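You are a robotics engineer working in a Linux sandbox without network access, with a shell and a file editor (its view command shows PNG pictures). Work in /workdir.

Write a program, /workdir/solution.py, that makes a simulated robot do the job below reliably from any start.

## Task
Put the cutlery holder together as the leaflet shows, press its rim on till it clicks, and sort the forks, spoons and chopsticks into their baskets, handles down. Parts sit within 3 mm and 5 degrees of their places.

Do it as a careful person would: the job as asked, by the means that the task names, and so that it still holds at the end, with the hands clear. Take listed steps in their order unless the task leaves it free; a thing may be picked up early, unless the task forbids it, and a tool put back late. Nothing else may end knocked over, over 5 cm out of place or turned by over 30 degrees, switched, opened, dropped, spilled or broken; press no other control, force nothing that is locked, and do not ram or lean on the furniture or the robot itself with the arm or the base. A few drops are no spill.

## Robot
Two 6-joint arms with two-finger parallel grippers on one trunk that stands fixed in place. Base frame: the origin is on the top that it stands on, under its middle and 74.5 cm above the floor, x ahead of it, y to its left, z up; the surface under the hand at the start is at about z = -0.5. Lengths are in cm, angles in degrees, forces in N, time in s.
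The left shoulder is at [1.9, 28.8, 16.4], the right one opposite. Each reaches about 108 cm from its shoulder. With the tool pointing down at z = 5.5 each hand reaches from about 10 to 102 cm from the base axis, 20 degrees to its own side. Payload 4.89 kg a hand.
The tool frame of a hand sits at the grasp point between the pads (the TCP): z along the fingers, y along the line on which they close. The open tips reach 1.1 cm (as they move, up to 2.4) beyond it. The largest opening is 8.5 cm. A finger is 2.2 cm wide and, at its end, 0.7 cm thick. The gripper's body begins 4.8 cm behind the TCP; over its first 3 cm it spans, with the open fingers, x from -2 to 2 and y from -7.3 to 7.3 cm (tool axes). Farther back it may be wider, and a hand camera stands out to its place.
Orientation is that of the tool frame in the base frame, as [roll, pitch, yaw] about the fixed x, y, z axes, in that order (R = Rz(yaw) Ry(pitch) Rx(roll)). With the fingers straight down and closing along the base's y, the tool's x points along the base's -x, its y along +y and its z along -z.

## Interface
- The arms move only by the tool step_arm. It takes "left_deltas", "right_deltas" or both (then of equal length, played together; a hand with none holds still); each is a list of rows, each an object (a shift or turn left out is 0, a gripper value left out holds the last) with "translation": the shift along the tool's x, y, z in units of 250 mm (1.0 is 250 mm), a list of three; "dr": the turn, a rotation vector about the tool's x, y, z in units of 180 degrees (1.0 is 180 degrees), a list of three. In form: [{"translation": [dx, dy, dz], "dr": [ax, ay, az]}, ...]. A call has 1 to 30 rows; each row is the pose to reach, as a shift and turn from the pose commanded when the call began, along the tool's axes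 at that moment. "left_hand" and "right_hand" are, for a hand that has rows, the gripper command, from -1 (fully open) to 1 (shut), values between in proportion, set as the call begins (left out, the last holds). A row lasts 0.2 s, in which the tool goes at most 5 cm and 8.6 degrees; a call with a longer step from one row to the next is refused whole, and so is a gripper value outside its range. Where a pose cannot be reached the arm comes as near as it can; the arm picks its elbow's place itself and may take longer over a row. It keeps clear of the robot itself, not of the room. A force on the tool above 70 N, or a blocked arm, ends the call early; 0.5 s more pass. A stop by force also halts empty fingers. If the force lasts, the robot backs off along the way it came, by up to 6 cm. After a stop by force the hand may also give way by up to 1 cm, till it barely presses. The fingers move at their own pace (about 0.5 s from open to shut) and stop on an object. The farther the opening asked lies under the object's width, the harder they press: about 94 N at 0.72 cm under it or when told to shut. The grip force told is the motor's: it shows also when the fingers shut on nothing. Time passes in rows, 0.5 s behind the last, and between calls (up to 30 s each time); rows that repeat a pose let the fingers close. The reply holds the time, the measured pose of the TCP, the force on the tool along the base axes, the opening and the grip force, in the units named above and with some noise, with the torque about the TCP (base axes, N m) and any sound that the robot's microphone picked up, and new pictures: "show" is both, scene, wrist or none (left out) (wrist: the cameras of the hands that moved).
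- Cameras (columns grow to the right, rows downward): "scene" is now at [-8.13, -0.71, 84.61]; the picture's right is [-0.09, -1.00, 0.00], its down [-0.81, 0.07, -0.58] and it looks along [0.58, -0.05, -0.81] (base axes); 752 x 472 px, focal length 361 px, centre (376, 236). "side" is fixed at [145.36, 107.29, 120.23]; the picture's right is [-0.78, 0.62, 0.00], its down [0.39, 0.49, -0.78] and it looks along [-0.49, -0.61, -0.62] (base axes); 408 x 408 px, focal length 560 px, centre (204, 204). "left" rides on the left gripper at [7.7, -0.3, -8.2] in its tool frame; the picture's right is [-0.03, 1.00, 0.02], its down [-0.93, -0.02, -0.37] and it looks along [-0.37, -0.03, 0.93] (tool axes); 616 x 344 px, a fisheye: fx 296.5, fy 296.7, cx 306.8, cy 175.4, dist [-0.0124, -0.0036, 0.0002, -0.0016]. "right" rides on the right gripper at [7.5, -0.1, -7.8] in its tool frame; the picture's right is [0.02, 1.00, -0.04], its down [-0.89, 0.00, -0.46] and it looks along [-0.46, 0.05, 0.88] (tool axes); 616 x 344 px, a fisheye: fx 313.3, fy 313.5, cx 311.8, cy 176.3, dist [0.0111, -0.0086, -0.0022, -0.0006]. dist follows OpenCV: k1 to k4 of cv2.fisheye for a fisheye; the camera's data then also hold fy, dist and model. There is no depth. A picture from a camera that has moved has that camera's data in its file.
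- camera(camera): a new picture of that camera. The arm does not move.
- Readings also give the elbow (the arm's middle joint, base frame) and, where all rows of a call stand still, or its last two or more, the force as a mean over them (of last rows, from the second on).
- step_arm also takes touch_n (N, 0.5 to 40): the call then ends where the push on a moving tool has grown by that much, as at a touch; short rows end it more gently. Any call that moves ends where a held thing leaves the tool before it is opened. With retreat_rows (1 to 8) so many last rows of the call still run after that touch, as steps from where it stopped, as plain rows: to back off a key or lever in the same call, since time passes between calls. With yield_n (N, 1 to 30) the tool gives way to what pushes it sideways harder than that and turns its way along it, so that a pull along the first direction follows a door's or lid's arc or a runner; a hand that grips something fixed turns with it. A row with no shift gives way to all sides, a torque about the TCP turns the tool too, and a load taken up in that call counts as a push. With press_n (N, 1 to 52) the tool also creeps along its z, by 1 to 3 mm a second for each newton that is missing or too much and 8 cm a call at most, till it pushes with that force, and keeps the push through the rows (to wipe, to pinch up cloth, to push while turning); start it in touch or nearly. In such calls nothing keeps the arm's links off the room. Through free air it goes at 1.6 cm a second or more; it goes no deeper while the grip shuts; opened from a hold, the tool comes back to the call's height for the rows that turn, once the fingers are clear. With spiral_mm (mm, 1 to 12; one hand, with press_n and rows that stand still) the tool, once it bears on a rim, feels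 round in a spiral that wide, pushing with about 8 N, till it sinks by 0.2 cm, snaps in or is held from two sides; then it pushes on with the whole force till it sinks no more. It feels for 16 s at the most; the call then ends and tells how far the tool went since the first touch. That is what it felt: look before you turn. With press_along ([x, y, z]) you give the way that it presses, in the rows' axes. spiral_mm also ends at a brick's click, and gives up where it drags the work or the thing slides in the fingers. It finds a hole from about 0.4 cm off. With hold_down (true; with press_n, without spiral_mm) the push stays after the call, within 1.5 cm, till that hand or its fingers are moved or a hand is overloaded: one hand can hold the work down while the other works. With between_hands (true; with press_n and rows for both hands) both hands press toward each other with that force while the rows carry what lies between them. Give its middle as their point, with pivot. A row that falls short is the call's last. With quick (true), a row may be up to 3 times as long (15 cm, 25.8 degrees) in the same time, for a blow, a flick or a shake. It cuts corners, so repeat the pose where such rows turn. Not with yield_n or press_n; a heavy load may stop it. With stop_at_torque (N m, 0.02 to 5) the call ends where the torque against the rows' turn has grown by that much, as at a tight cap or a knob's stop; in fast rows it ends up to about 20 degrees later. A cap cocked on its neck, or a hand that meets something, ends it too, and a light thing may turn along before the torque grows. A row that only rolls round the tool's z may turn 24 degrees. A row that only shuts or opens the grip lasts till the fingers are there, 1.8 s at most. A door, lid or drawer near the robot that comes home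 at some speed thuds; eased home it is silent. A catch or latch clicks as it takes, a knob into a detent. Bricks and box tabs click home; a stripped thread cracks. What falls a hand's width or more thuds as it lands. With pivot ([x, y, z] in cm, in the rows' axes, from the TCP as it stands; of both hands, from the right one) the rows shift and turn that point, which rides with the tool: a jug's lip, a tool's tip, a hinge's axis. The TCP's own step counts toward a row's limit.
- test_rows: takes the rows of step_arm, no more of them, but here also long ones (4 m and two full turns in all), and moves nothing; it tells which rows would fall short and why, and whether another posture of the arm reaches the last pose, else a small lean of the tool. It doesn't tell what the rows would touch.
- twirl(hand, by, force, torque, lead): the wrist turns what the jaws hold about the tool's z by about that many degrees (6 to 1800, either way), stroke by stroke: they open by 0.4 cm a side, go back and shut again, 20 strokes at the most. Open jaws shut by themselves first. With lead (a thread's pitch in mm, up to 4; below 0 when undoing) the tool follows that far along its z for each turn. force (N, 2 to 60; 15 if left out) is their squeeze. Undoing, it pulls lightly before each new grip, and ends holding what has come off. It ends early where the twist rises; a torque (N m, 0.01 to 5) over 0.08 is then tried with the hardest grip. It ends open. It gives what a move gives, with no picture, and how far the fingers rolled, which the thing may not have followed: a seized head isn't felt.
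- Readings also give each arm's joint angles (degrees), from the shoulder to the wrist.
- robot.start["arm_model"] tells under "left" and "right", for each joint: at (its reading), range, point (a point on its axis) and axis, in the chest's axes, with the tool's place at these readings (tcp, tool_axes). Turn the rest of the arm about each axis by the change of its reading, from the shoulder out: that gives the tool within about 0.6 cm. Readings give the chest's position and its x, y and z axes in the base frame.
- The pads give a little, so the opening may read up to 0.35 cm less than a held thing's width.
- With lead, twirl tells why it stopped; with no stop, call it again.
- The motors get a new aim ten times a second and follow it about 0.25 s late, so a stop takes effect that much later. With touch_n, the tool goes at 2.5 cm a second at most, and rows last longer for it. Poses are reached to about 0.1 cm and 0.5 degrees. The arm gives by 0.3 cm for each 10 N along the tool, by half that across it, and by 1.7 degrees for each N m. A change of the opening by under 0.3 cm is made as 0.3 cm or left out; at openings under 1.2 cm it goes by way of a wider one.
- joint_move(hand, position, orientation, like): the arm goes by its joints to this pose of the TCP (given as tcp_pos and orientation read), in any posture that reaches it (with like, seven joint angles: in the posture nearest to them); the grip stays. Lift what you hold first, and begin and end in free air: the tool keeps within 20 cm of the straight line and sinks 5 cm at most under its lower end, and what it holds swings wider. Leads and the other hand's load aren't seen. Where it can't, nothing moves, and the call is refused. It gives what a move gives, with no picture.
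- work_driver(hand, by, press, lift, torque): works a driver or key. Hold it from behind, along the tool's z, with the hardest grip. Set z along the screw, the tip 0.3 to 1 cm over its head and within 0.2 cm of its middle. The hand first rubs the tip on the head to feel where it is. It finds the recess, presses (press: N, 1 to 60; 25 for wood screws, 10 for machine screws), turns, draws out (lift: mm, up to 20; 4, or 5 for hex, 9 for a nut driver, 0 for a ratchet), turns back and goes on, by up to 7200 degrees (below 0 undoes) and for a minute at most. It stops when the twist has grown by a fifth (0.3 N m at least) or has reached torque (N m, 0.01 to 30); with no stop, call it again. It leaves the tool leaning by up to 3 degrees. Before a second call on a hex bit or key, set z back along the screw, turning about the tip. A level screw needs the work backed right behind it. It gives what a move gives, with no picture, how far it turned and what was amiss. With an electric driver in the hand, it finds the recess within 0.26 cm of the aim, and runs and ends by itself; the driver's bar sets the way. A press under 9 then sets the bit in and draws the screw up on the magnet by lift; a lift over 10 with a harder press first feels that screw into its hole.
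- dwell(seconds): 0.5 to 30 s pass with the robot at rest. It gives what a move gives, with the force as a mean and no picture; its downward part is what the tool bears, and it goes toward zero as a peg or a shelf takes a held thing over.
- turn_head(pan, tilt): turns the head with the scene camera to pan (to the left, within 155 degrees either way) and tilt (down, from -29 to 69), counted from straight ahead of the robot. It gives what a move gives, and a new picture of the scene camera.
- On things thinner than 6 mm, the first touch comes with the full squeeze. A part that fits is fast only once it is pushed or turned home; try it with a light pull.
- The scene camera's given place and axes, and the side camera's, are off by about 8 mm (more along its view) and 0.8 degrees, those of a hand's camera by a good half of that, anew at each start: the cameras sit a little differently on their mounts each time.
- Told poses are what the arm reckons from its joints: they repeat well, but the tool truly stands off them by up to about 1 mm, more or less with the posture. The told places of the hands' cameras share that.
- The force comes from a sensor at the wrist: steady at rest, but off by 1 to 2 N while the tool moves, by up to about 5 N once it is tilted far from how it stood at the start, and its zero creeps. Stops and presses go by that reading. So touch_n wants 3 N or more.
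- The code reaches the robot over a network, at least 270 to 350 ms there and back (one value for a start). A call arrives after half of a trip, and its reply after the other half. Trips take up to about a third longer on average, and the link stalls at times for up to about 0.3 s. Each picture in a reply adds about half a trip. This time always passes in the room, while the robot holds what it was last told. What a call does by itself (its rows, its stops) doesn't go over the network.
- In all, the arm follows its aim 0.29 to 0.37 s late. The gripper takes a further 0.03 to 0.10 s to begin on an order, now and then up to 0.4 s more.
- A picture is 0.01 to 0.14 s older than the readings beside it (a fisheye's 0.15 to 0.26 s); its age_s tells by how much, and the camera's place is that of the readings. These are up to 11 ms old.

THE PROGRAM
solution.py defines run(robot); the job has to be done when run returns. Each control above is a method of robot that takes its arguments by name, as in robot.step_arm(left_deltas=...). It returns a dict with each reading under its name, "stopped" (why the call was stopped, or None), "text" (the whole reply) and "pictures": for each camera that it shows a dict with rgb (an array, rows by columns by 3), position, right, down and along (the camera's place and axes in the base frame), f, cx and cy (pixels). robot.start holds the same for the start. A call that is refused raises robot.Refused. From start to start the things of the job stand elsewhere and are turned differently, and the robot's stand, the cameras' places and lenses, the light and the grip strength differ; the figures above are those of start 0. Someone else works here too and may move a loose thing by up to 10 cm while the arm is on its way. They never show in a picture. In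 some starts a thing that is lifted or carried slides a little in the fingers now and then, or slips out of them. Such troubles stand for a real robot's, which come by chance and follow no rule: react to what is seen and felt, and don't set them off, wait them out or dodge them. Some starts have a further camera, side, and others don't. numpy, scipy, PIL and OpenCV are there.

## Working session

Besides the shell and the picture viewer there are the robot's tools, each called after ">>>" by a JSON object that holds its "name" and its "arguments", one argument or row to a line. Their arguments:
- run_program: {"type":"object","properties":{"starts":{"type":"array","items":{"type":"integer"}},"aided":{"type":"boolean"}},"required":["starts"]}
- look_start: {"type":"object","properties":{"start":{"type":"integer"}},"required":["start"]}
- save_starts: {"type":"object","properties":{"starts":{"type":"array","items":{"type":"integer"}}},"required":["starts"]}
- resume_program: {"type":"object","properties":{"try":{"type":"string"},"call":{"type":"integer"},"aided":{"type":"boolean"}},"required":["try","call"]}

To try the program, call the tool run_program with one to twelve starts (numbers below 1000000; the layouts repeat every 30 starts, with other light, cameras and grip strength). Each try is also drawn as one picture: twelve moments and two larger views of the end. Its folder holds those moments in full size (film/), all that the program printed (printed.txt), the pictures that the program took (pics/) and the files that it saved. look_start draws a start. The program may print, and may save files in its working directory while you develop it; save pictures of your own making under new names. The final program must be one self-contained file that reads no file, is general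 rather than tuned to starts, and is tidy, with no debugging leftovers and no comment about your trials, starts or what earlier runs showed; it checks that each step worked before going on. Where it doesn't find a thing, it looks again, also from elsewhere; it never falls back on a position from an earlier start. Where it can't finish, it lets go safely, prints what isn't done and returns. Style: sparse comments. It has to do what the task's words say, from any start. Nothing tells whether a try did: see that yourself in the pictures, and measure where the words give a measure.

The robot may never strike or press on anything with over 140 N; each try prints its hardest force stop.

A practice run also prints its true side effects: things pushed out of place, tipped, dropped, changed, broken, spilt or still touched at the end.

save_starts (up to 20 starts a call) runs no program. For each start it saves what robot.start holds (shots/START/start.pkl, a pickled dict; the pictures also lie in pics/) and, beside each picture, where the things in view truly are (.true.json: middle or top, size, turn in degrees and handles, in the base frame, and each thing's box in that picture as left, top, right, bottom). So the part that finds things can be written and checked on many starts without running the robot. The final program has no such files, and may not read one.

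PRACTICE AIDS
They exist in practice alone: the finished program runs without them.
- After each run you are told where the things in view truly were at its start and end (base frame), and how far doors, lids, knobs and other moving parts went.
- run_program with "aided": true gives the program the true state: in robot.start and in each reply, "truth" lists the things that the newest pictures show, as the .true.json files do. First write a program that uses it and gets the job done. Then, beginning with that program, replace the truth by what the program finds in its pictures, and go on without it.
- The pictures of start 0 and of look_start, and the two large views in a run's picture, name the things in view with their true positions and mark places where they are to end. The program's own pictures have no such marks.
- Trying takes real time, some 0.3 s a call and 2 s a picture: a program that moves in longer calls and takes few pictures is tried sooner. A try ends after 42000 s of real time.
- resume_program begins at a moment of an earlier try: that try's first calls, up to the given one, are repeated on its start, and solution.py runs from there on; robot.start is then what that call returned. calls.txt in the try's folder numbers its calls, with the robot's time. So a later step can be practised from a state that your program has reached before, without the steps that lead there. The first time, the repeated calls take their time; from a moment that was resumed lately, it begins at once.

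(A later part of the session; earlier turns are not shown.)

View /workdir/v/a.png

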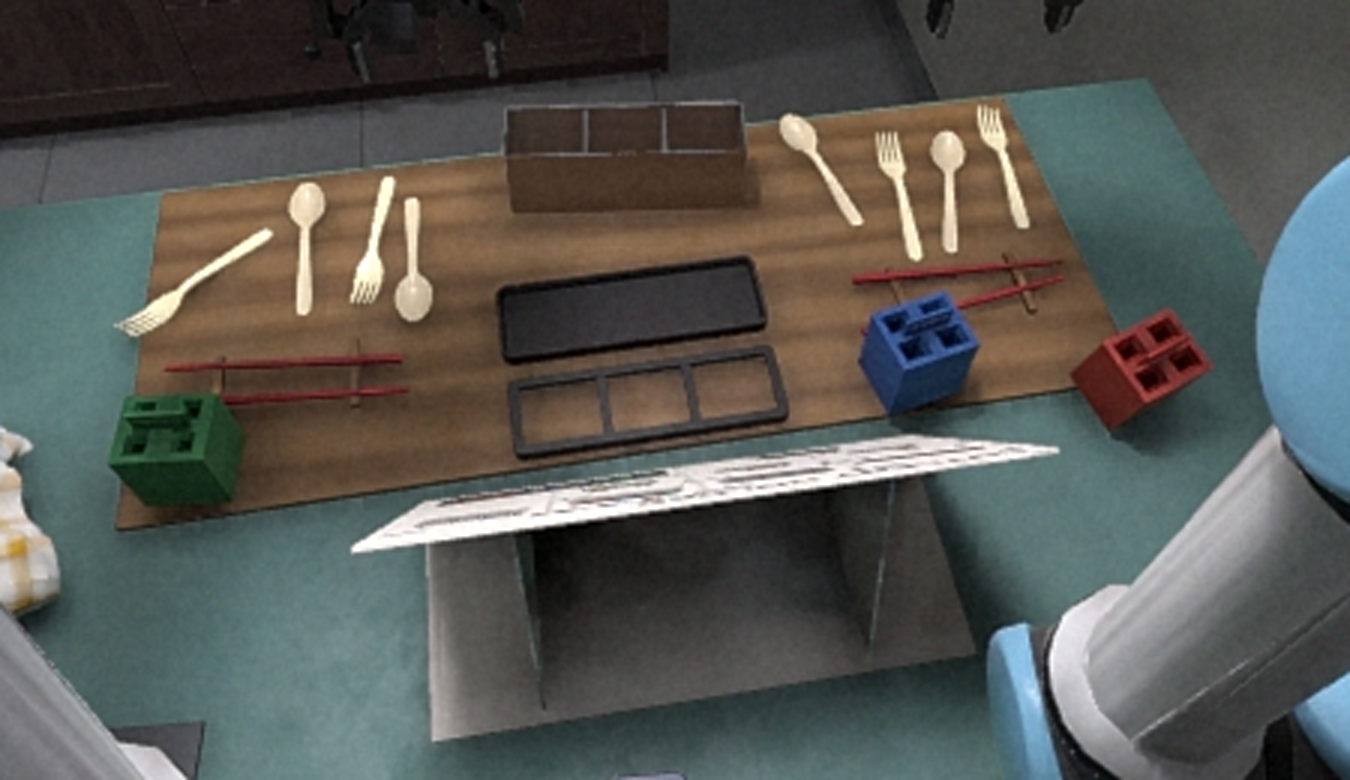

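View /workdir/v/b.png

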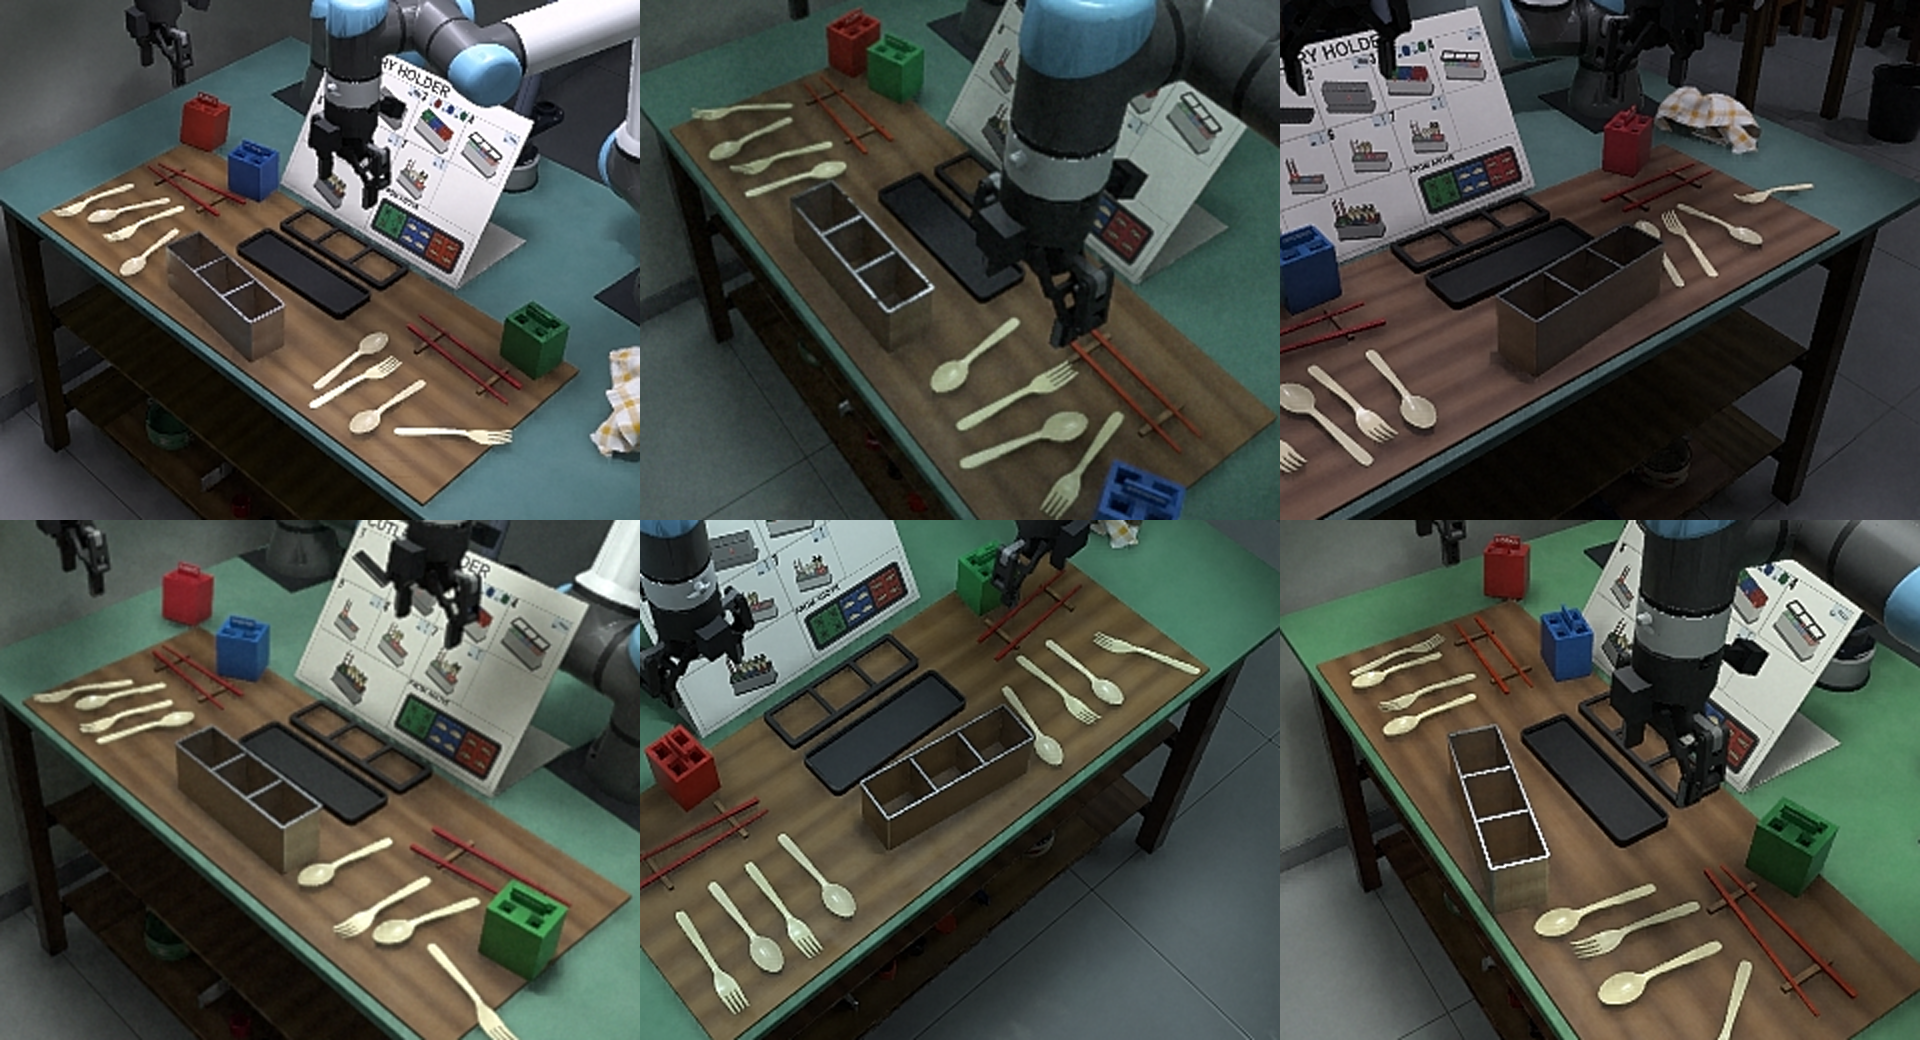

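View /workdir/v/c0.png

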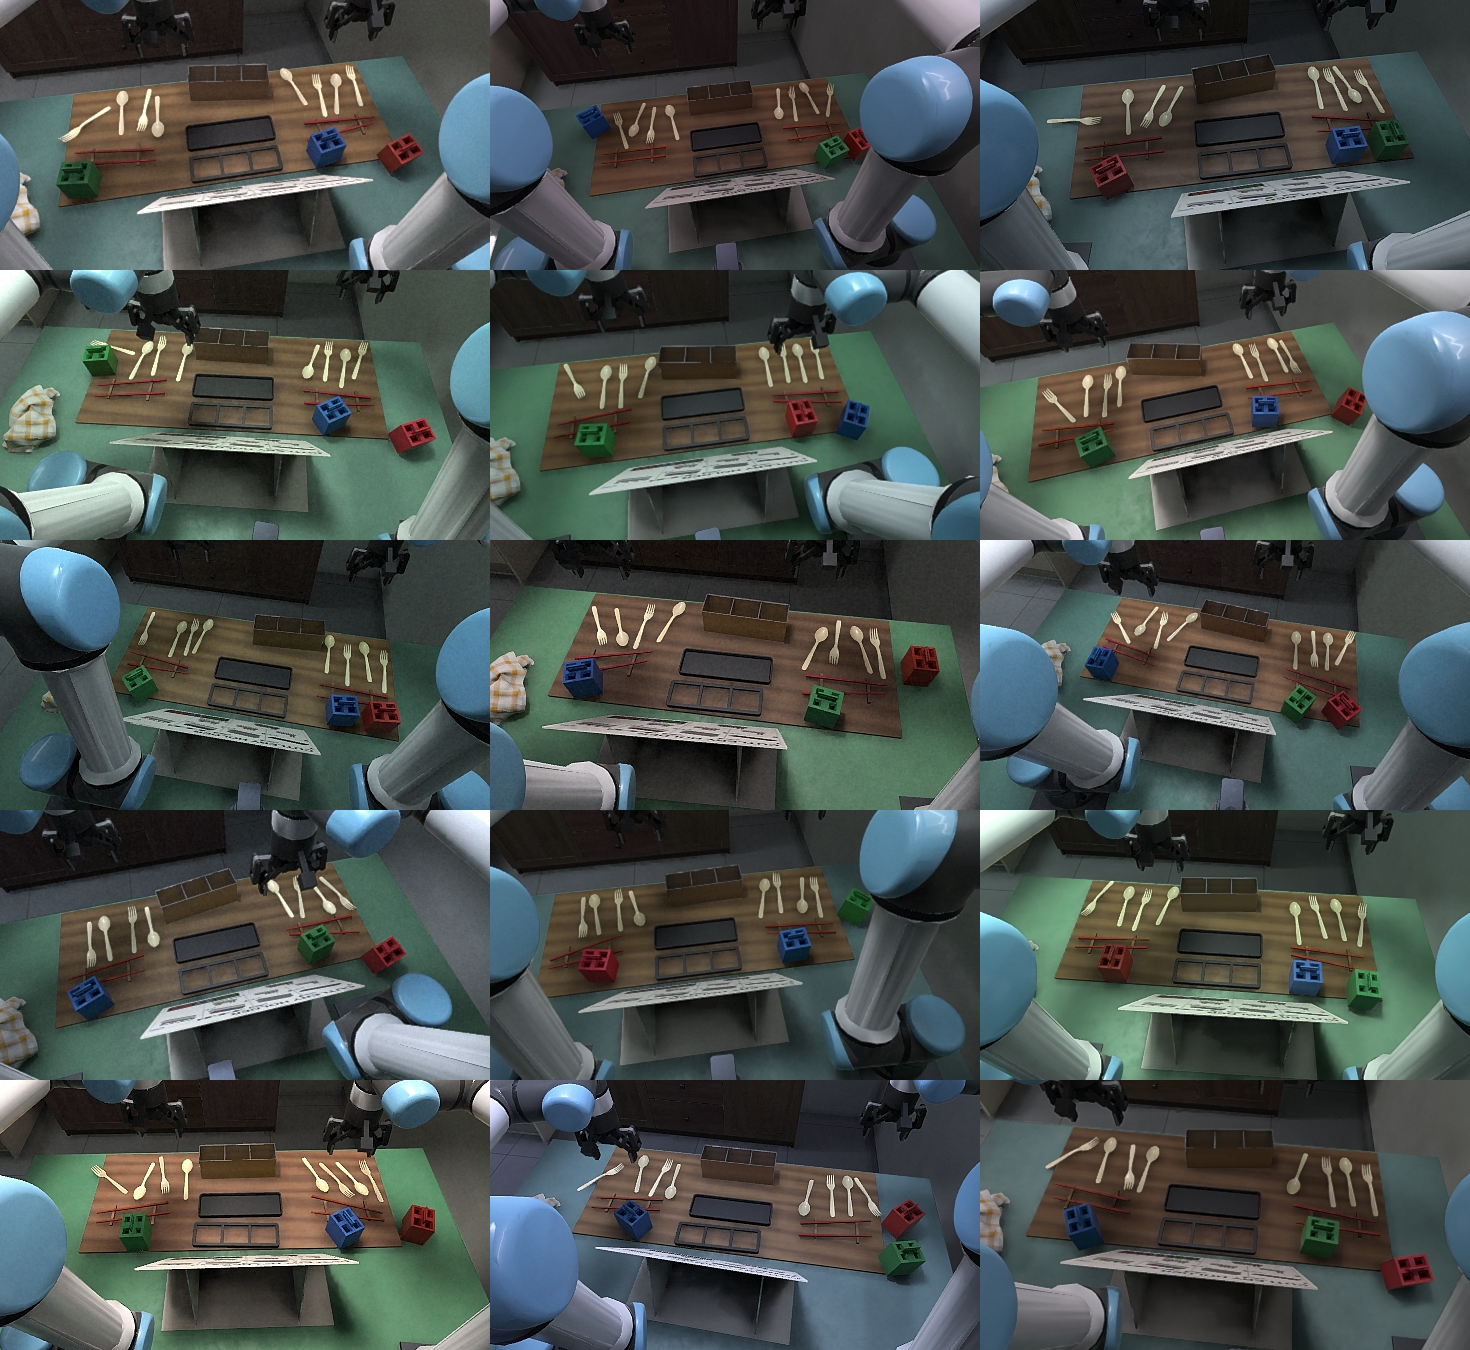

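View /workdir/v/c1.png

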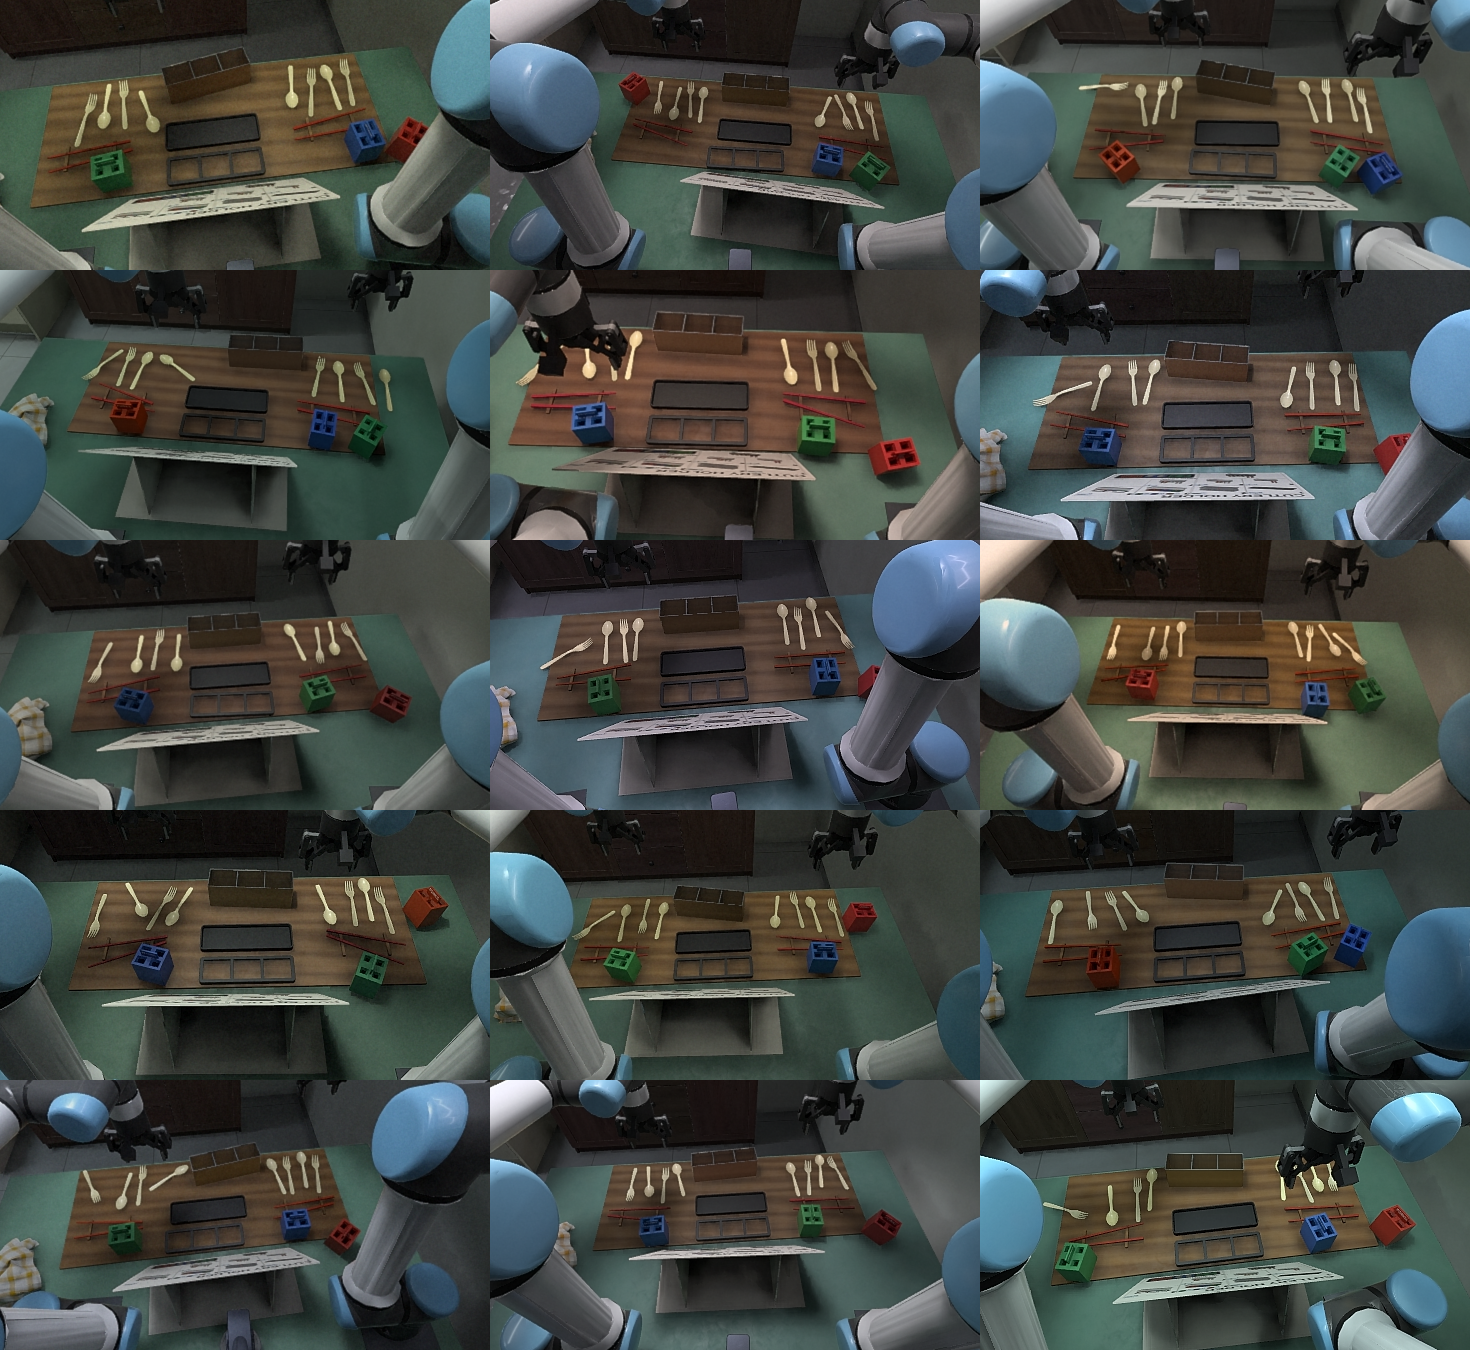

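```bash
cd /workdir; cat > truth.py <<'E'
import json,glob,pickle
def truth(i):
    out={}
    for f in sorted(glob.glob(f'/workdir/shots/{i}/pics/*.true.json')):
        d=json.load(open(f))
        for t in d['things']:
            t=dict(t); t.pop('box',None)
            out[(t['name'],tuple(t.get('centre',t.get('top',()))))]=t
    return sorted(out.values(),key=lambda t:t['name'])
E
python3 -c "
from truth import *
import collections
names=collections.Counter()
keys=set()
for i in range(30):
    T=truth(i)
    for f in glob.glob(f'/workdir/shots/{i}/pics/*.true.json'): keys|=set(json.load(open(f)))
    for t in T: names[(t['name'],tuple(t['size']))]+=1; keys|=set(t)
    d=pickle.load(open(f'shots/{i}/start.pkl','rb'))
    print(i,len(T),d['left_tcp_pos'],d['right_tcp_pos'],d['head pan, tilt'],d['pictures']['scene']['position'],d['pictures']['scene']['f'],d['pictures']['scene']['rgb'].shape,d['pictures']['left']['f'],d['pictures']['right']['f'],d['pictures']['left']['rgb'].shape)
    for t in T:
        if 'basket' in t['name'] or 'sleeve' in t['name']: print('     ',t['name'],t['centre'],t['yaw'],t['tilt'],t['foot_top_z'])
print(names,keys)
"
```

```text
0 16 [54.6, 12.94, 28.56] [56.17, -30.92, 28.9] [-5.2, 54.3] [-8.13 -0.71 84.61] 361.4 (472, 752, 3) 296.5 313.3 (344, 616, 3)
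      blue spoon basket [41.0, -26.0, 5.5] 106.0 0 [0.3, 10.7]
      green chopstick basket [36.3, 36.1, 5.5] 89.0 0 [0.3, 10.7]
      red fork basket [37.8, -45.1, 5.3] 112.0 11 [-0.5, 11.2]
      steel sleeve [66.1, -1.9, 4.5] -92.0 0 [0.3, 8.7]
1 16 [59.89, 27.61, 29.3] [58.89, -20.08, 34.86] [-6.0, 55.0] [-8.23 -0.81 84.5 ] 283.2 (472, 752, 3) 300.9 312.3 (344, 616, 3)
      blue spoon basket [53.4, 41.7, 5.6] 123.0 0 [0.4, 10.8]
      green chopstick basket [32.3, -36.6, 5.6] -70.0 0 [0.4, 10.8]
      red fork basket [34.5, -46.7, 5.6] -163.0 0 [0.4, 10.8]
      steel sleeve [59.6, -2.8, 4.6] -87.0 0 [0.4, 8.8]
2 16 [55.08, 10.65, 27.52] [50.17, -25.16, 34.24] [-0.1, 55.9] [-8.300e+00 -1.000e-02  8.438e+01] 353.7 (472, 752, 3) 306.8 288.8 (344, 616, 3)
      blue spoon basket [38.4, -30.1, 5.6] 97.0 0 [0.4, 10.8]
      green chopstick basket [39.6, -41.0, 5.6] -174.0 0 [0.4, 10.8]
      red fork basket [30.4, 28.6, 5.6] 121.0 0 [0.4, 10.8]
      steel sleeve [61.4, -1.8, 4.6] -77.0 0 [0.4, 8.8]
3 16 [38.64, 27.6, 29.42] [65.55, -16.17, 25.14] [9.8, 57.0] [-8.54  1.29 84.23] 321.0 (472, 752, 3) 320.9 291.1 (344, 616, 3)
      blue spoon basket [39.4, -13.7, 5.9] 126.0 0 [0.7, 11.1]
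      green chopstick basket [46.8, 57.3, 5.9] 105.0 0 [0.7, 11.1]
      red fork basket [37.1, -35.3, 5.4] -63.0 9 [-0.2, 11.0]
      steel sleeve [60.2, 18.5, 4.9] -85.0 0 [0.7, 9.1]
4 16 [55.04, 11.01, 26.99] [38.23, -28.14, 27.72] [-13.5, 56.6] [-8.59 -1.78 84.28] 328.0 (472, 752, 3) 302.1 320.4 (344, 616, 3)
      blue spoon basket [27.7, -45.0, 5.2] 147.0 0 [0.0, 10.4]
      green chopstick basket [37.3, 24.6, 5.2] -101.0 0 [0.0, 10.4]
      red fork basket [31.6, -30.9, 5.2] -2.0 0 [0.0, 10.4]
      steel sleeve [57.9, -6.5, 4.2] 78.0 0 [0.0, 8.4]
5 16 [54.26, 25.59, 24.3] [56.53, -23.12, 25.28] [-9.5, 56.0] [-8.42 -1.28 84.37] 320.0 (472, 752, 3) 296.1 294.9 (344, 616, 3)
      blue spoon basket [37.9, -20.2, 5.3] -100.0 0 [0.1, 10.5]
      green chopstick basket [34.8, 28.2, 5.3] -71.0 0 [0.1, 10.5]
      red fork basket [35.4, -45.7, 4.8] -39.0 9 [-0.8, 10.4]
      steel sleeve [63.4, 6.9, 4.3] -101.0 0 [0.1, 8.5]
6 16 [66.15, 22.12, 27.49] [59.25, -28.54, 27.97] [5.6, 56.6] [-8.42  0.75 84.29] 298.2 (472, 752, 3) 317.8 284.9 (344, 616, 3)
      blue spoon basket [30.5, -24.7, 5.5] 91.0 0 [0.3, 10.7]
      green chopstick basket [34.1, 35.5, 5.5] -48.0 0 [0.3, 10.7]
      red fork basket [29.3, -35.4, 5.5] -89.0 0 [0.3, 10.7]
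      steel sleeve [58.4, -9.1, 4.5] 88.0 0 [0.3, 8.7]
7 16 [46.01, 32.05, 34.39] [54.92, -11.47, 28.41] [4.0, 55.5] [-8.27  0.54 84.44] 373.0 (472, 752, 3) 317.3 312.9 (344, 616, 3)
      blue spoon basket [38.6, 44.2, 5.8] -75.0 0 [0.6, 11.0]
      green chopstick basket [34.4, -15.8, 5.8] -105.0 0 [0.6, 11.0]
      red fork basket [48.2, -41.3, 5.0] 176.0 0 [-0.2, 10.2]
      steel sleeve [61.4, 4.4, 4.8] -97.0 0 [0.6, 9.0]
8 16 [51.38, 30.96, 25.95] [55.51, -8.36, 31.31] [5.1, 56.7] [-8.42  0.68 84.27] 296.7 (472, 752, 3) 295.6 309.9 (344, 616, 3)
      blue spoon basket [40.1, 44.1, 5.3] -6.0 0 [0.1, 10.5]
      green chopstick basket [31.1, -17.6, 5.3] -39.0 0 [0.1, 10.5]
      red fork basket [30.3, -29.9, 5.3] 38.0 0 [0.1, 10.5]
      steel sleeve [62.2, 3.3, 4.3] -101.0 0 [0.1, 8.5]
9 16 [53.4, 17.17, 29.42] [32.55, -21.2, 32.35] [-14.8, 58.4] [-8.85 -1.89 84.06] 333.9 (472, 752, 3) 318.9 316.8 (344, 616, 3)
      blue spoon basket [32.2, 27.9, 5.2] 111.0 0 [0.0, 10.4]
      green chopstick basket [31.8, -32.6, 5.2] -76.0 0 [0.0, 10.4]
      red fork basket [23.9, -49.3, 4.9] 107.0 13 [-0.9, 10.6]
      steel sleeve [57.8, -4.4, 4.2] -82.0 0 [0.0, 8.4]
10 16 [60.52, 15.61, 26.39] [66.13, -29.39, 24.34] [-7.4, 58.0] [-8.62 -0.96 84.11] 329.7 (472, 752, 3) 294.2 319.5 (344, 616, 3)
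      blue spoon basket [35.8, -22.6, 5.9] 95.0 0 [0.7, 11.1]
      green chopstick basket [47.3, -44.3, 5.5] -130.0 6 [-0.2, 11.1]
      red fork basket [35.6, 30.9, 5.9] -98.0 0 [0.7, 11.1]
      steel sleeve [61.0, 0.8, 4.9] 94.0 0 [0.7, 9.1]
11 16 [52.17, 20.67, 25.94] [58.14, -24.54, 29.98] [4.1, 55.4] [-7.22  0.63 82.95] 347.2 (472, 752, 3) 323.4 316.9 (344, 616, 3)
      blue spoon basket [35.8, -17.7, 5.5] -92.0 0 [0.3, 10.7]
      green chopstick basket [33.6, -32.6, 5.5] -4.0 0 [0.3, 10.7]
      red fork basket [36.2, 33.1, 5.5] 179.0 0 [0.3, 10.7]
      steel sleeve [63.2, 7.5, 4.5] -86.0 0 [0.3, 8.7]
12 16 [52.65, 28.81, 26.26] [53.25, -17.7, 23.98] [5.7, 54.2] [-8.13  0.8  84.61] 343.2 (472, 752, 3) 319.8 324.2 (344, 616, 3)
      blue spoon basket [43.4, -20.0, 5.1] 32.0 0 [-0.1, 10.3]
      green chopstick basket [36.8, 36.1, 5.1] -171.0 0 [-0.1, 10.3]
      red fork basket [46.9, -40.5, 4.3] -13.0 0 [-0.9, 9.5]
      steel sleeve [65.3, 11.6, 4.1] -83.0 0 [-0.1, 8.3]
13 16 [49.5, 39.08, 24.96] [65.31, -28.19, 25.05] [6.9, 52.7] [-7.56  1.02 84.26] 350.5 (472, 752, 3) 325.3 305.8 (344, 616, 3)
      blue spoon basket [44.5, 37.7, 5.5] -120.0 0 [0.3, 10.7]
      green chopstick basket [41.0, -36.1, 5.2] -74.0 8 [-0.5, 11.0]
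      red fork basket [54.2, -38.7, 5.1] -50.0 5 [-0.5, 10.7]
      steel sleeve [69.8, 10.5, 4.5] -92.0 0 [0.3, 8.7]
14 16 [44.89, 33.67, 28.6] [55.98, -3.91, 30.34] [5.9, 57.6] [-8.55  0.78 84.16] 378.5 (472, 752, 3) 303.0 315.9 (344, 616, 3)
      blue spoon basket [32.3, 39.6, 5.5] 28.0 0 [0.3, 10.7]
      green chopstick basket [35.7, -16.1, 5.5] -96.0 0 [0.3, 10.7]
      red fork basket [29.0, -35.3, 5.2] -75.0 13 [-0.6, 10.9]
      steel sleeve [60.6, 7.8, 4.5] -83.0 0 [0.3, 8.7]
15 16 [53.84, 15.77, 33.67] [59.79, -39.1, 33.83] [-6.2, 57.4] [-8.53 -0.82 84.18] 367.2 (472, 752, 3) 294.3 311.8 (344, 616, 3)
      blue spoon basket [33.2, -33.0, 5.7] -173.0 0 [0.5, 10.9]
      green chopstick basket [31.8, 28.3, 5.7] -81.0 0 [0.5, 10.9]
      red fork basket [32.4, -43.9, 5.4] -39.0 7 [-0.4, 11.1]
      steel sleeve [58.8, 4.4, 4.7] -77.0 0 [0.5, 8.9]
16 16 [60.39, 19.86, 25.16] [47.54, -29.87, 25.65] [2.7, 55.6] [-8.27  0.37 84.43] 298.2 (472, 752, 3) 328.8 315.4 (344, 616, 3)
      blue spoon basket [35.3, -25.2, 5.8] 78.0 0 [0.6, 11.0]
      green chopstick basket [32.1, -37.1, 5.8] -134.0 0 [0.6, 11.0]
      red fork basket [60.8, 39.5, 5.8] 148.0 0 [0.6, 11.0]
      steel sleeve [62.9, -3.2, 4.8] -93.0 0 [0.6, 9.0]
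17 16 [54.71, 12.5, 24.48] [37.5, -29.11, 34.08] [1.5, 57.9] [-8.54  0.19 84.12] 334.6 (472, 752, 3) 290.8 307.2 (344, 616, 3)
      blue spoon basket [28.3, -39.3, 5.6] 24.0 0 [0.4, 10.8]
      green chopstick basket [30.0, -29.0, 5.6] 142.0 0 [0.4, 10.8]
      red fork basket [29.9, 28.9, 5.6] 48.0 0 [0.4, 10.8]
      steel sleeve [58.3, -1.6, 4.6] -101.0 0 [0.4, 8.8]
18 16 [52.57, 19.62, 32.67] [65.34, -28.22, 27.19] [2.3, 52.7] [-7.92  0.32 84.83] 346.4 (472, 752, 3) 315.6 327.7 (344, 616, 3)
      blue spoon basket [42.1, -16.5, 5.2] 168.0 0 [0.0, 10.4]
      green chopstick basket [40.0, -28.0, 5.2] -35.0 0 [0.0, 10.4]
      red fork basket [45.5, 36.9, 5.2] 87.0 0 [0.0, 10.4]
      steel sleeve [71.2, -1.3, 4.2] 87.0 0 [0.0, 8.4]
19 16 [28.3, 26.62, 32.03] [54.96, -11.34, 33.92] [1.6, 58.5] [-8.62  0.21 84.03] 381.8 (472, 752, 3) 303.1 315.0 (344, 616, 3)
      blue spoon basket [30.2, 34.6, 5.7] -79.0 0 [0.5, 10.9]
      green chopstick basket [29.1, -16.9, 5.7] -94.0 0 [0.5, 10.9]
      red fork basket [24.8, -34.0, 5.3] 102.0 11 [-0.3, 11.0]
      steel sleeve [58.6, 12.4, 4.7] 88.0 0 [0.5, 8.9]
20 16 [48.39, 28.41, 26.04] [60.32, -27.31, 27.6] [-3.4, 56.5] [-8.39 -0.45 84.3 ] 356.4 (472, 752, 3) 310.5 300.0 (344, 616, 3)
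      blue spoon basket [32.8, 28.4, 5.3] 84.0 0 [0.1, 10.5]
      green chopstick basket [30.9, -27.2, 5.3] 79.0 0 [0.1, 10.5]
      red fork basket [27.9, -44.5, 5.1] 10.0 11 [-0.7, 10.8]
      steel sleeve [59.2, 1.8, 4.3] -98.0 0 [0.1, 8.5]
21 16 [50.3, 24.81, 32.71] [53.85, -15.76, 34.46] [0.2, 54.3] [-8.100e+00  2.000e-02  8.461e+01] 324.6 (472, 752, 3) 294.7 311.7 (344, 616, 3)
      blue spoon basket [35.4, 29.8, 5.8] 77.0 0 [0.6, 11.0]
      green chopstick basket [39.9, -21.0, 5.8] -71.0 0 [0.6, 11.0]
      red fork basket [36.8, -41.3, 5.6] -119.0 10 [-0.3, 11.5]
      steel sleeve [63.8, 6.3, 4.8] -83.0 0 [0.6, 9.0]
22 16 [54.03, 15.05, 28.75] [61.93, -27.82, 29.8] [-9.7, 57.0] [-8.54 -1.27 84.23] 342.0 (472, 752, 3) 328.5 296.4 (344, 616, 3)
      blue spoon basket [34.0, -31.4, 5.9] 172.0 0 [0.7, 11.1]
      green chopstick basket [38.2, 27.3, 5.9] 5.0 0 [0.7, 11.1]
      red fork basket [29.4, -45.2, 5.6] -110.0 12 [-0.2, 11.4]
      steel sleeve [61.9, -0.6, 4.9] -94.0 0 [0.7, 9.1]
23 16 [58.3, 30.16, 28.36] [53.13, -18.11, 33.73] [6.2, 54.2] [-7.89  0.88 84.27] 313.7 (472, 752, 3) 314.8 308.1 (344, 616, 3)
      blue spoon basket [39.7, -20.8, 5.3] -177.0 0 [0.1, 10.5]
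      green chopstick basket [42.8, -36.4, 5.3] -159.0 0 [0.1, 10.5]
      red fork basket [39.6, 31.2, 5.3] 89.0 0 [0.1, 10.5]
      steel sleeve [66.7, 7.6, 4.3] -83.0 0 [0.1, 8.5]
24 16 [61.56, 22.32, 28.26] [52.81, -18.99, 25.44] [-1.5, 54.8] [-8.17 -0.21 84.53] 383.3 (472, 752, 3) 316.5 311.2 (344, 616, 3)
      blue spoon basket [40.6, 22.9, 5.6] -106.0 0 [0.4, 10.8]
      green chopstick basket [36.7, -29.3, 5.6] 154.0 0 [0.4, 10.8]
      red fork basket [57.9, -49.2, 5.2] -161.0 9 [-0.4, 10.8]
      steel sleeve [65.5, -1.6, 4.6] -94.0 0 [0.4, 8.8]
25 16 [68.32, 29.83, 26.57] [49.35, -26.69, 34.32] [-3.1, 53.9] [-8.08 -0.42 84.66] 316.9 (472, 752, 3) 316.6 307.3 (344, 616, 3)
      blue spoon basket [41.6, -27.6, 5.7] 85.0 0 [0.5, 10.9]
      green chopstick basket [42.3, 31.7, 5.7] -107.0 0 [0.5, 10.9]
      red fork basket [56.8, -43.5, 5.3] 92.0 8 [-0.3, 11.0]
      steel sleeve [65.9, 5.9, 4.7] 79.0 0 [0.5, 8.9]
26 16 [59.44, 14.61, 25.05] [48.0, -40.94, 30.1] [-10.1, 53.5] [-8.13 -1.4  84.71] 362.0 (472, 752, 3) 294.5 320.5 (344, 616, 3)
      blue spoon basket [38.8, -43.9, 5.8] -41.0 0 [0.6, 11.0]
      green chopstick basket [38.2, -31.3, 5.8] -68.0 0 [0.6, 11.0]
      red fork basket [43.3, 21.0, 5.8] -4.0 0 [0.6, 11.0]
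      steel sleeve [69.2, -8.5, 4.8] 78.0 0 [0.6, 9.0]
27 16 [42.66, 20.86, 27.54] [65.32, -28.16, 27.15] [-4.6, 58.2] [-8.6  -0.6  84.08] 298.7 (472, 752, 3) 326.8 301.1 (344, 616, 3)
      blue spoon basket [32.2, -18.8, 5.9] 93.0 0 [0.7, 11.1]
      green chopstick basket [31.3, 31.8, 5.9] -83.0 0 [0.7, 11.1]
      red fork basket [27.0, -32.0, 5.6] 134.0 8 [-0.2, 11.4]
      steel sleeve [57.8, 1.3, 4.9] -78.0 0 [0.7, 9.1]
28 16 [56.47, 26.07, 24.75] [51.57, -22.06, 33.75] [-0.1, 54.7] [-8.150e+00 -1.000e-02  8.454e+01] 287.1 (472, 752, 3) 329.2 296.6 (344, 616, 3)
      blue spoon basket [38.4, 26.2, 5.8] 99.0 0 [0.6, 11.0]
      green chopstick basket [42.3, -22.7, 5.8] 0.0 0 [0.6, 11.0]
      red fork basket [39.8, -44.8, 5.5] -127.0 12 [-0.3, 11.4]
      steel sleeve [67.0, 5.2, 4.8] -82.0 0 [0.6, 9.0]
29 16 [64.41, 6.26, 24.49] [28.49, -26.36, 34.61] [-12.4, 56.0] [-8.49 -1.66 84.36] 335.0 (472, 752, 3) 295.7 322.7 (344, 616, 3)
      blue spoon basket [31.6, -35.8, 5.3] -175.0 0 [0.1, 10.5]
      green chopstick basket [36.9, 28.1, 5.3] 162.0 0 [0.1, 10.5]
      red fork basket [29.7, -57.3, 4.9] 14.0 10 [-0.7, 10.5]
      steel sleeve [60.5, -10.0, 4.3] -102.0 0 [0.1, 8.5]
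Counter({('cream fork', (16.4, 2.5, 1.2)): 120, ('cream spoon', (15.7, 3.4, 1.2)): 120, ('red chopstick', (21.0, 0.7, 0.7)): 120, ('blue spoon basket', (7.2, 6.0, 10.4)): 30, ('green chopstick basket', (7.2, 6.0, 10.4)): 30, ('red fork basket', (7.2, 6.0, 10.4)): 30, ('steel sleeve', (23.4, 6.8, 8.4)): 30}) {'yaw', 'things', 'tilt', 'centre', 'size', 'time_s', 'name', 'foot_top_z'}
```

>>> {"name": "look_start", "arguments": {
  "start": 1
}}

```text
clock: 0.0
left_tcp_pos: [59.89, 27.61, 29.3]
left_orientation: [180.0, -0.1, -180.0]
left_contact_force: [0.0, 0.0, 0.0]
left_moment: [0.0, 0.0, 0.0]
left_width: 8.53
left_grip_force: 0.1
left_joint angles: [1.0, 7.1, 0.0, 90.3, 97.3, 90.0, 1.1]
left_elbow: [11.29, 41.2, 58.6]
right_tcp_pos: [58.89, -20.08, 34.86]
right_orientation: [-180.0, 0.0, 179.9]
right_contact_force: [0.0, 0.0, 0.0]
right_moment: [0.0, 0.0, 0.0]
right_width: 8.53
right_grip_force: 0.1
right_joint angles: [9.0, 8.8, 0.0, 80.3, 89.0, 90.0, 9.0]
right_elbow: [12.3, -40.3, 58.4]
chest position: [0.02, -0.01, 16.41]
chest axes: [[1.0, -0.0005, 0.0], [0.0005, 1.0, 0.0], [0.0, 0.0, 1.0]]
head pan, tilt: [-6.0, 55.0]
pictures: runs/003_start1/pics/000_scene.png, runs/003_start1/pics/000_right.png, runs/003_start1/pics/000_left.png, runs/003_start1/pics/000_side.png
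```

```bash
cd /workdir; mkdir -p dev; cat > dev/base0.py <<'E'
import numpy as np, cv2, pickle, json
from scipy.spatial.transform import Rotation as Rot

def rz(a): return Rot.from_euler('z', a, degrees=True).as_matrix()
def ry(a): return Rot.from_euler('y', a, degrees=True).as_matrix()
def rx(a): return Rot.from_euler('x', a, degrees=True).as_matrix()
DOWN = np.diag([-1., 1., -1.])

class Arm:
    def __init__(s, robot, hand):
        s.robot, s.hand = robot, hand
        s.take(robot.start); s.cp, s.cR = s.p.copy(), s.R.copy()
    def take(s, r):
        h = s.hand
        s.r = r
        s.p = np.array(r[h+'_tcp_pos'], float)
        s.R = Rot.from_euler('xyz', r[h+'_orientation'], degrees=True).as_matrix()
        s.F = np.array(r[h+'_contact_force']); s.w = r[h+'_width']; s.q = r[h+'_joint angles']; s.M=np.array(r[h+'_moment'])
    def move(s, p=None, R=None, v=4.0, w=8.0, grip=None, hold=0, **kw):
        p = s.cp if p is None else np.array(p, float); R = s.cR if R is None else R
        while True:
            d = s.cR.T @ (p - s.cp); rv = Rot.from_matrix(s.cR.T @ R).as_rotvec(degrees=True)
            n = max(1, int(np.ceil(max(np.linalg.norm(d)/v, np.linalg.norm(rv)/w))))
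            m = min(n, 30-hold)
            rows = [dict(translation=(d*k/n/25).tolist(), dr=(rv*k/n/180).tolist()) for k in range(1, m+1)]
            if m == n: rows += [rows[-1]]*hold
            a = {s.hand+'_deltas': rows}
            if grip is not None: a[s.hand+'_hand'] = float(np.clip(1-2*grip/8.5, -1, 1))
            r = s.robot.step_arm(**a, **kw); s.take(r)
            if r['stopped'] or kw.get('press_n'):
                s.cp, s.cR = s.p.copy(), s.R.copy(); print('stopped', r['stopped']); return r
            s.cp = s.cp + s.cR @ d*m/n; s.cR = s.cR @ Rot.from_rotvec(rv*m/n, degrees=True).as_matrix()
            if np.linalg.norm(s.cp-s.p)>1.0:
                print('short',s.cp,s.p,r['text']); s.cp, s.cR = s.p.copy(), s.R.copy(); return r
            if m == n: return r
    def shot(s):
        r = s.robot.camera(camera=s.hand); return r['pictures'][s.hand]
    def log(s,tag=''):
        print(tag,s.hand,'t',s.r['clock'],'p',s.p,'err',np.round(s.p-s.cp,2),np.round(Rot.from_matrix(s.R@s.cR.T).as_rotvec(degrees=True),2),'F',s.F,'M',s.M,'w',s.w,'q',s.q)
E
cat > dev/e1.py <<'E'
def run(robot):
    L, R = Arm(robot,'left'), Arm(robot,'right')
    print(robot.start.get('truth'))
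    print([a for a in dir(robot) if not a.startswith('_')])
    r=R.move([50,-45,35]); print(r['text']); print(r.keys())
    L.move([50,8,32], rz(-90)@DOWN); L.log()
    L.move([50,3,32], rz(-175)@DOWN); L.log(); L.shot()
    for p,a in [([46,2,28],35),([38,10,28],35),([38,-6,28],35),([40,10,16],35),([40,-6,16],35),([33,12,27],40),([33,3,27],40),([33,-6,27],40),([36,-6,19],40),([36,4,19],40),([39,-6,11],35),([39,8,11],35)]:
        L.move(p, rz(-178)@ry(-a)@DOWN); L.log(); L.shot()
    L.move([50,3,32], rz(-175)@DOWN)
    L.move([50,8,32], rz(-90)@DOWN)
    L.move([50,8,32], DOWN)
    for p in [[46,0,18],[56,0,18],[66,0,18],[66,-2,13],[50,0,10]]:
        L.move(p); L.log(); L.shot()
    r=robot.camera(camera='left'); print(r['text'], r.get('truth'))
    L.move([50,0,20])
    for p in [[38,36,20],[36.3,36,14],[30,36,14],[46,30,16],[58,26,10]]:
        L.move(p); L.log(); L.shot()
    L.move([50,45,35])
    r=robot.camera(camera='scene'); print(r.get('truth'))
E
cat dev/base0.py dev/e1.py > solution.py
```

```text
(no output)
```

>>> {"name": "run_program", "arguments": {
  "starts": [0],
  "aided": true
}}

```text
start 0: the program ran to its end; ended at 75 s after 55 calls; force stops 0; side effects: none; picture: runs/004_start0/film.png
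truly, at the start (base frame, cm): steel sleeve middle [66.1, -1.9, 4.5], turned -92.0 degrees; green chopstick basket middle [36.3, 36.1, 5.5], turned 89.0 degrees; red chopstick middle [52.1, -33.2, 1.4], turned -88.0 degrees; red chopstick middle [48.1, -32.8, 1.4], turned -77.0 degrees; red chopstick middle [46.2, 30.0, 1.4], turned 88.0 degrees; red chopstick middle [42.7, 29.2, 1.4], turned -90.0 degrees; blue spoon basket middle [41.0, -26.0, 5.5], turned 106.0 degrees; cream spoon middle [62.8, -34.8, 0.9], turned -11.0 degrees; cream spoon middle [66.6, -22.2, 0.9], turned 20.0 degrees; cream spoon middle [57.9, 19.3, 0.9], turned -175.0 degrees; cream spoon middle [60.0, 29.7, 0.9], turned 4.0 degrees; red fork basket middle [37.8, -45.1, 5.3], turned 112.0 degrees; cream fork middle [65.9, -41.5, 0.9], turned -1.0 degrees; cream fork middle [62.6, -29.8, 0.9], turned 0.0 degrees; cream fork middle [60.5, 23.1, 0.9], turned 175.0 degrees; cream fork middle [56.6, 39.4, 0.9], turned 136.0 degrees
truly, at the end (base frame, cm): steel sleeve middle [66.1, -1.9, 4.5], turned -92.0 degrees; green chopstick basket middle [36.3, 36.1, 5.5], turned 89.0 degrees; red chopstick middle [52.1, -33.2, 1.4], turned -88.0 degrees; red chopstick middle [48.1, -32.8, 1.4], turned -77.0 degrees; red chopstick middle [46.2, 30.0, 1.4], turned 88.0 degrees; red chopstick middle [42.7, 29.2, 1.4], turned -90.0 degrees; blue spoon basket middle [41.0, -26.0, 5.5], turned 106.0 degrees; cream spoon middle [62.8, -34.8, 0.9], turned -11.0 degrees; cream spoon middle [66.6, -22.2, 0.9], turned 20.0 degrees; cream spoon middle [57.9, 19.3, 0.9], turned -175.0 degrees; cream spoon middle [60.0, 29.7, 0.9], turned 4.0 degrees; red fork basket middle [37.8, -45.1, 5.3], turned 112.0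 degrees; cream fork middle [65.9, -41.5, 0.9], turned -1.0 degrees; cream fork middle [62.6, -29.8, 0.9], turned 0.0 degrees; cream fork middle [60.5, 23.1, 0.9], turned 175.0 degrees; cream fork middle [56.6, 39.4, 0.9], turned 136.0 degrees
 0.0, 145.8, 106.8, 89.9, -19.0]
 left t 68.9 p [46.08 29.98 15.98] err [ 0.08 -0.02 -0.02] [ 0.   0.  -0.3] F [-0.9 -0.3  0.1] M [ 0.02 -0.12  0.02] w 8.53 q [-2.0, -6.7, 0.0, 124.8, 118.0, 90.0, -2.2]
 left t 71.2 p [57.98 25.96  9.93] err [-0.02 -0.04 -0.07] [ 0.1  0.1 -0.2] F [-0.7 -0.7  0.7] M [ 0.05 -0.07  0.07] w 8.53 q [2.9, 15.3, 0.0, 111.1, 126.2, 90.1, 2.7]
[{'name': 'steel sleeve', 'centre': [66.1, -1.9, 4.5], 'size': [23.4, 6.8, 8.4], 'yaw': -92.0, 'tilt': 0, 'foot_top_z': [0.3, 8.7]}, {'name': 'green chopstick basket', 'centre': [36.3, 36.1, 5.5], 'size': [7.2, 6.0, 10.4], 'yaw': 89.0, 'tilt': 0, 'foot_top_z': [0.3, 10.7]}, {'name': 'red chopstick', 'centre': [52.1, -33.2, 1.4], 'size': [21.0, 0.7, 0.7], 'yaw': -88.0, 'tilt': 0, 'foot_top_z': [1.0, 1.8]}, {'name': 'red chopstick', 'centre': [48.1, -32.8, 1.4], 'size': [21.0, 0.7, 0.7], 'yaw': -77.0, 'tilt': 0, 'foot_top_z': [1.0, 1.8]}, {'name': 'red chopstick', 'centre': [46.2, 30.0, 1.4], 'size': [21.0, 0.7, 0.7], 'yaw': 88.0, 'tilt': 0, 'foot_top_z': [1.0, 1.8]}, {'name': 'red chopstick', 'centre': [42.7, 29.2, 1.4], 'size': [21.0, 0.7, 0.7], 'yaw': -90.0, 'tilt': 0, 'foot_top_z': [1.0, 1.8]}, {'name': 'blue spoon basket', 'centre': [41.0, -26.0, 5.5], 'size': [7.2, 6.0, 10.4], 'yaw': 106.0, 'tilt': 0, 'foot_top_z': [0.3, 10.7]}, {'name': 'cream spoon', 'centre': [62.8, -34.8, 0.9], 'size': [15.7, 3.4, 1.2], 'yaw': -11.0, 'tilt': 0, 'foot_top_z': [0.3, 1.6]}, {'name': 'cream spoon', 'centre': [66.6, -22.2, 0.9], 'size': [15.7, 3.4, 1.2], 'yaw': 20.0, 'tilt': 0, 'foot_top_z':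 [0.3, 1.6]}, {'name': 'cream spoon', 'centre': [57.9, 19.3, 0.9], 'size': [15.7, 3.4, 1.2], 'yaw': -175.0, 'tilt': 0, 'foot_top_z': [0.3, 1.6]}, {'name': 'cream spoon', 'centre': [60.0, 29.7, 0.9], 'size': [15.7, 3.4, 1.2], 'yaw': 4.0, 'tilt': 0, 'foot_top_z': [0.3, 1.6]}, {'name': 'red fork basket', 'centre': [37.8, -45.1, 5.3], 'size': [7.2, 6.0, 10.4], 'yaw': 112.0, 'tilt': 11, 'foot_top_z': [-0.5, 11.2]}, {'name': 'cream fork', 'centre': [65.9, -41.5, 0.9], 'size': [16.4, 2.5, 1.2], 'yaw': -1.0, 'tilt': 0, 'foot_top_z': [0.3, 1.5]}, {'name': 'cream fork', 'centre': [62.6, -29.8, 0.9], 'size': [16.4, 2.5, 1.2], 'yaw': 0.0, 'tilt': 0, 'foot_top_z': [0.3, 1.5]}, {'name': 'cream fork', 'centre': [60.5, 23.1, 0.9], 'size': [16.4, 2.5, 1.2], 'yaw': 175.0, 'tilt': 0, 'foot_top_z': [0.3, 1.5]}, {'name': 'cream fork', 'centre': [56.6, 39.4, 0.9], 'size': [16.4, 2.5, 1.2], 'yaw': 136.0, 'tilt': 0, 'foot_top_z': [0.3, 1.5]}]
```

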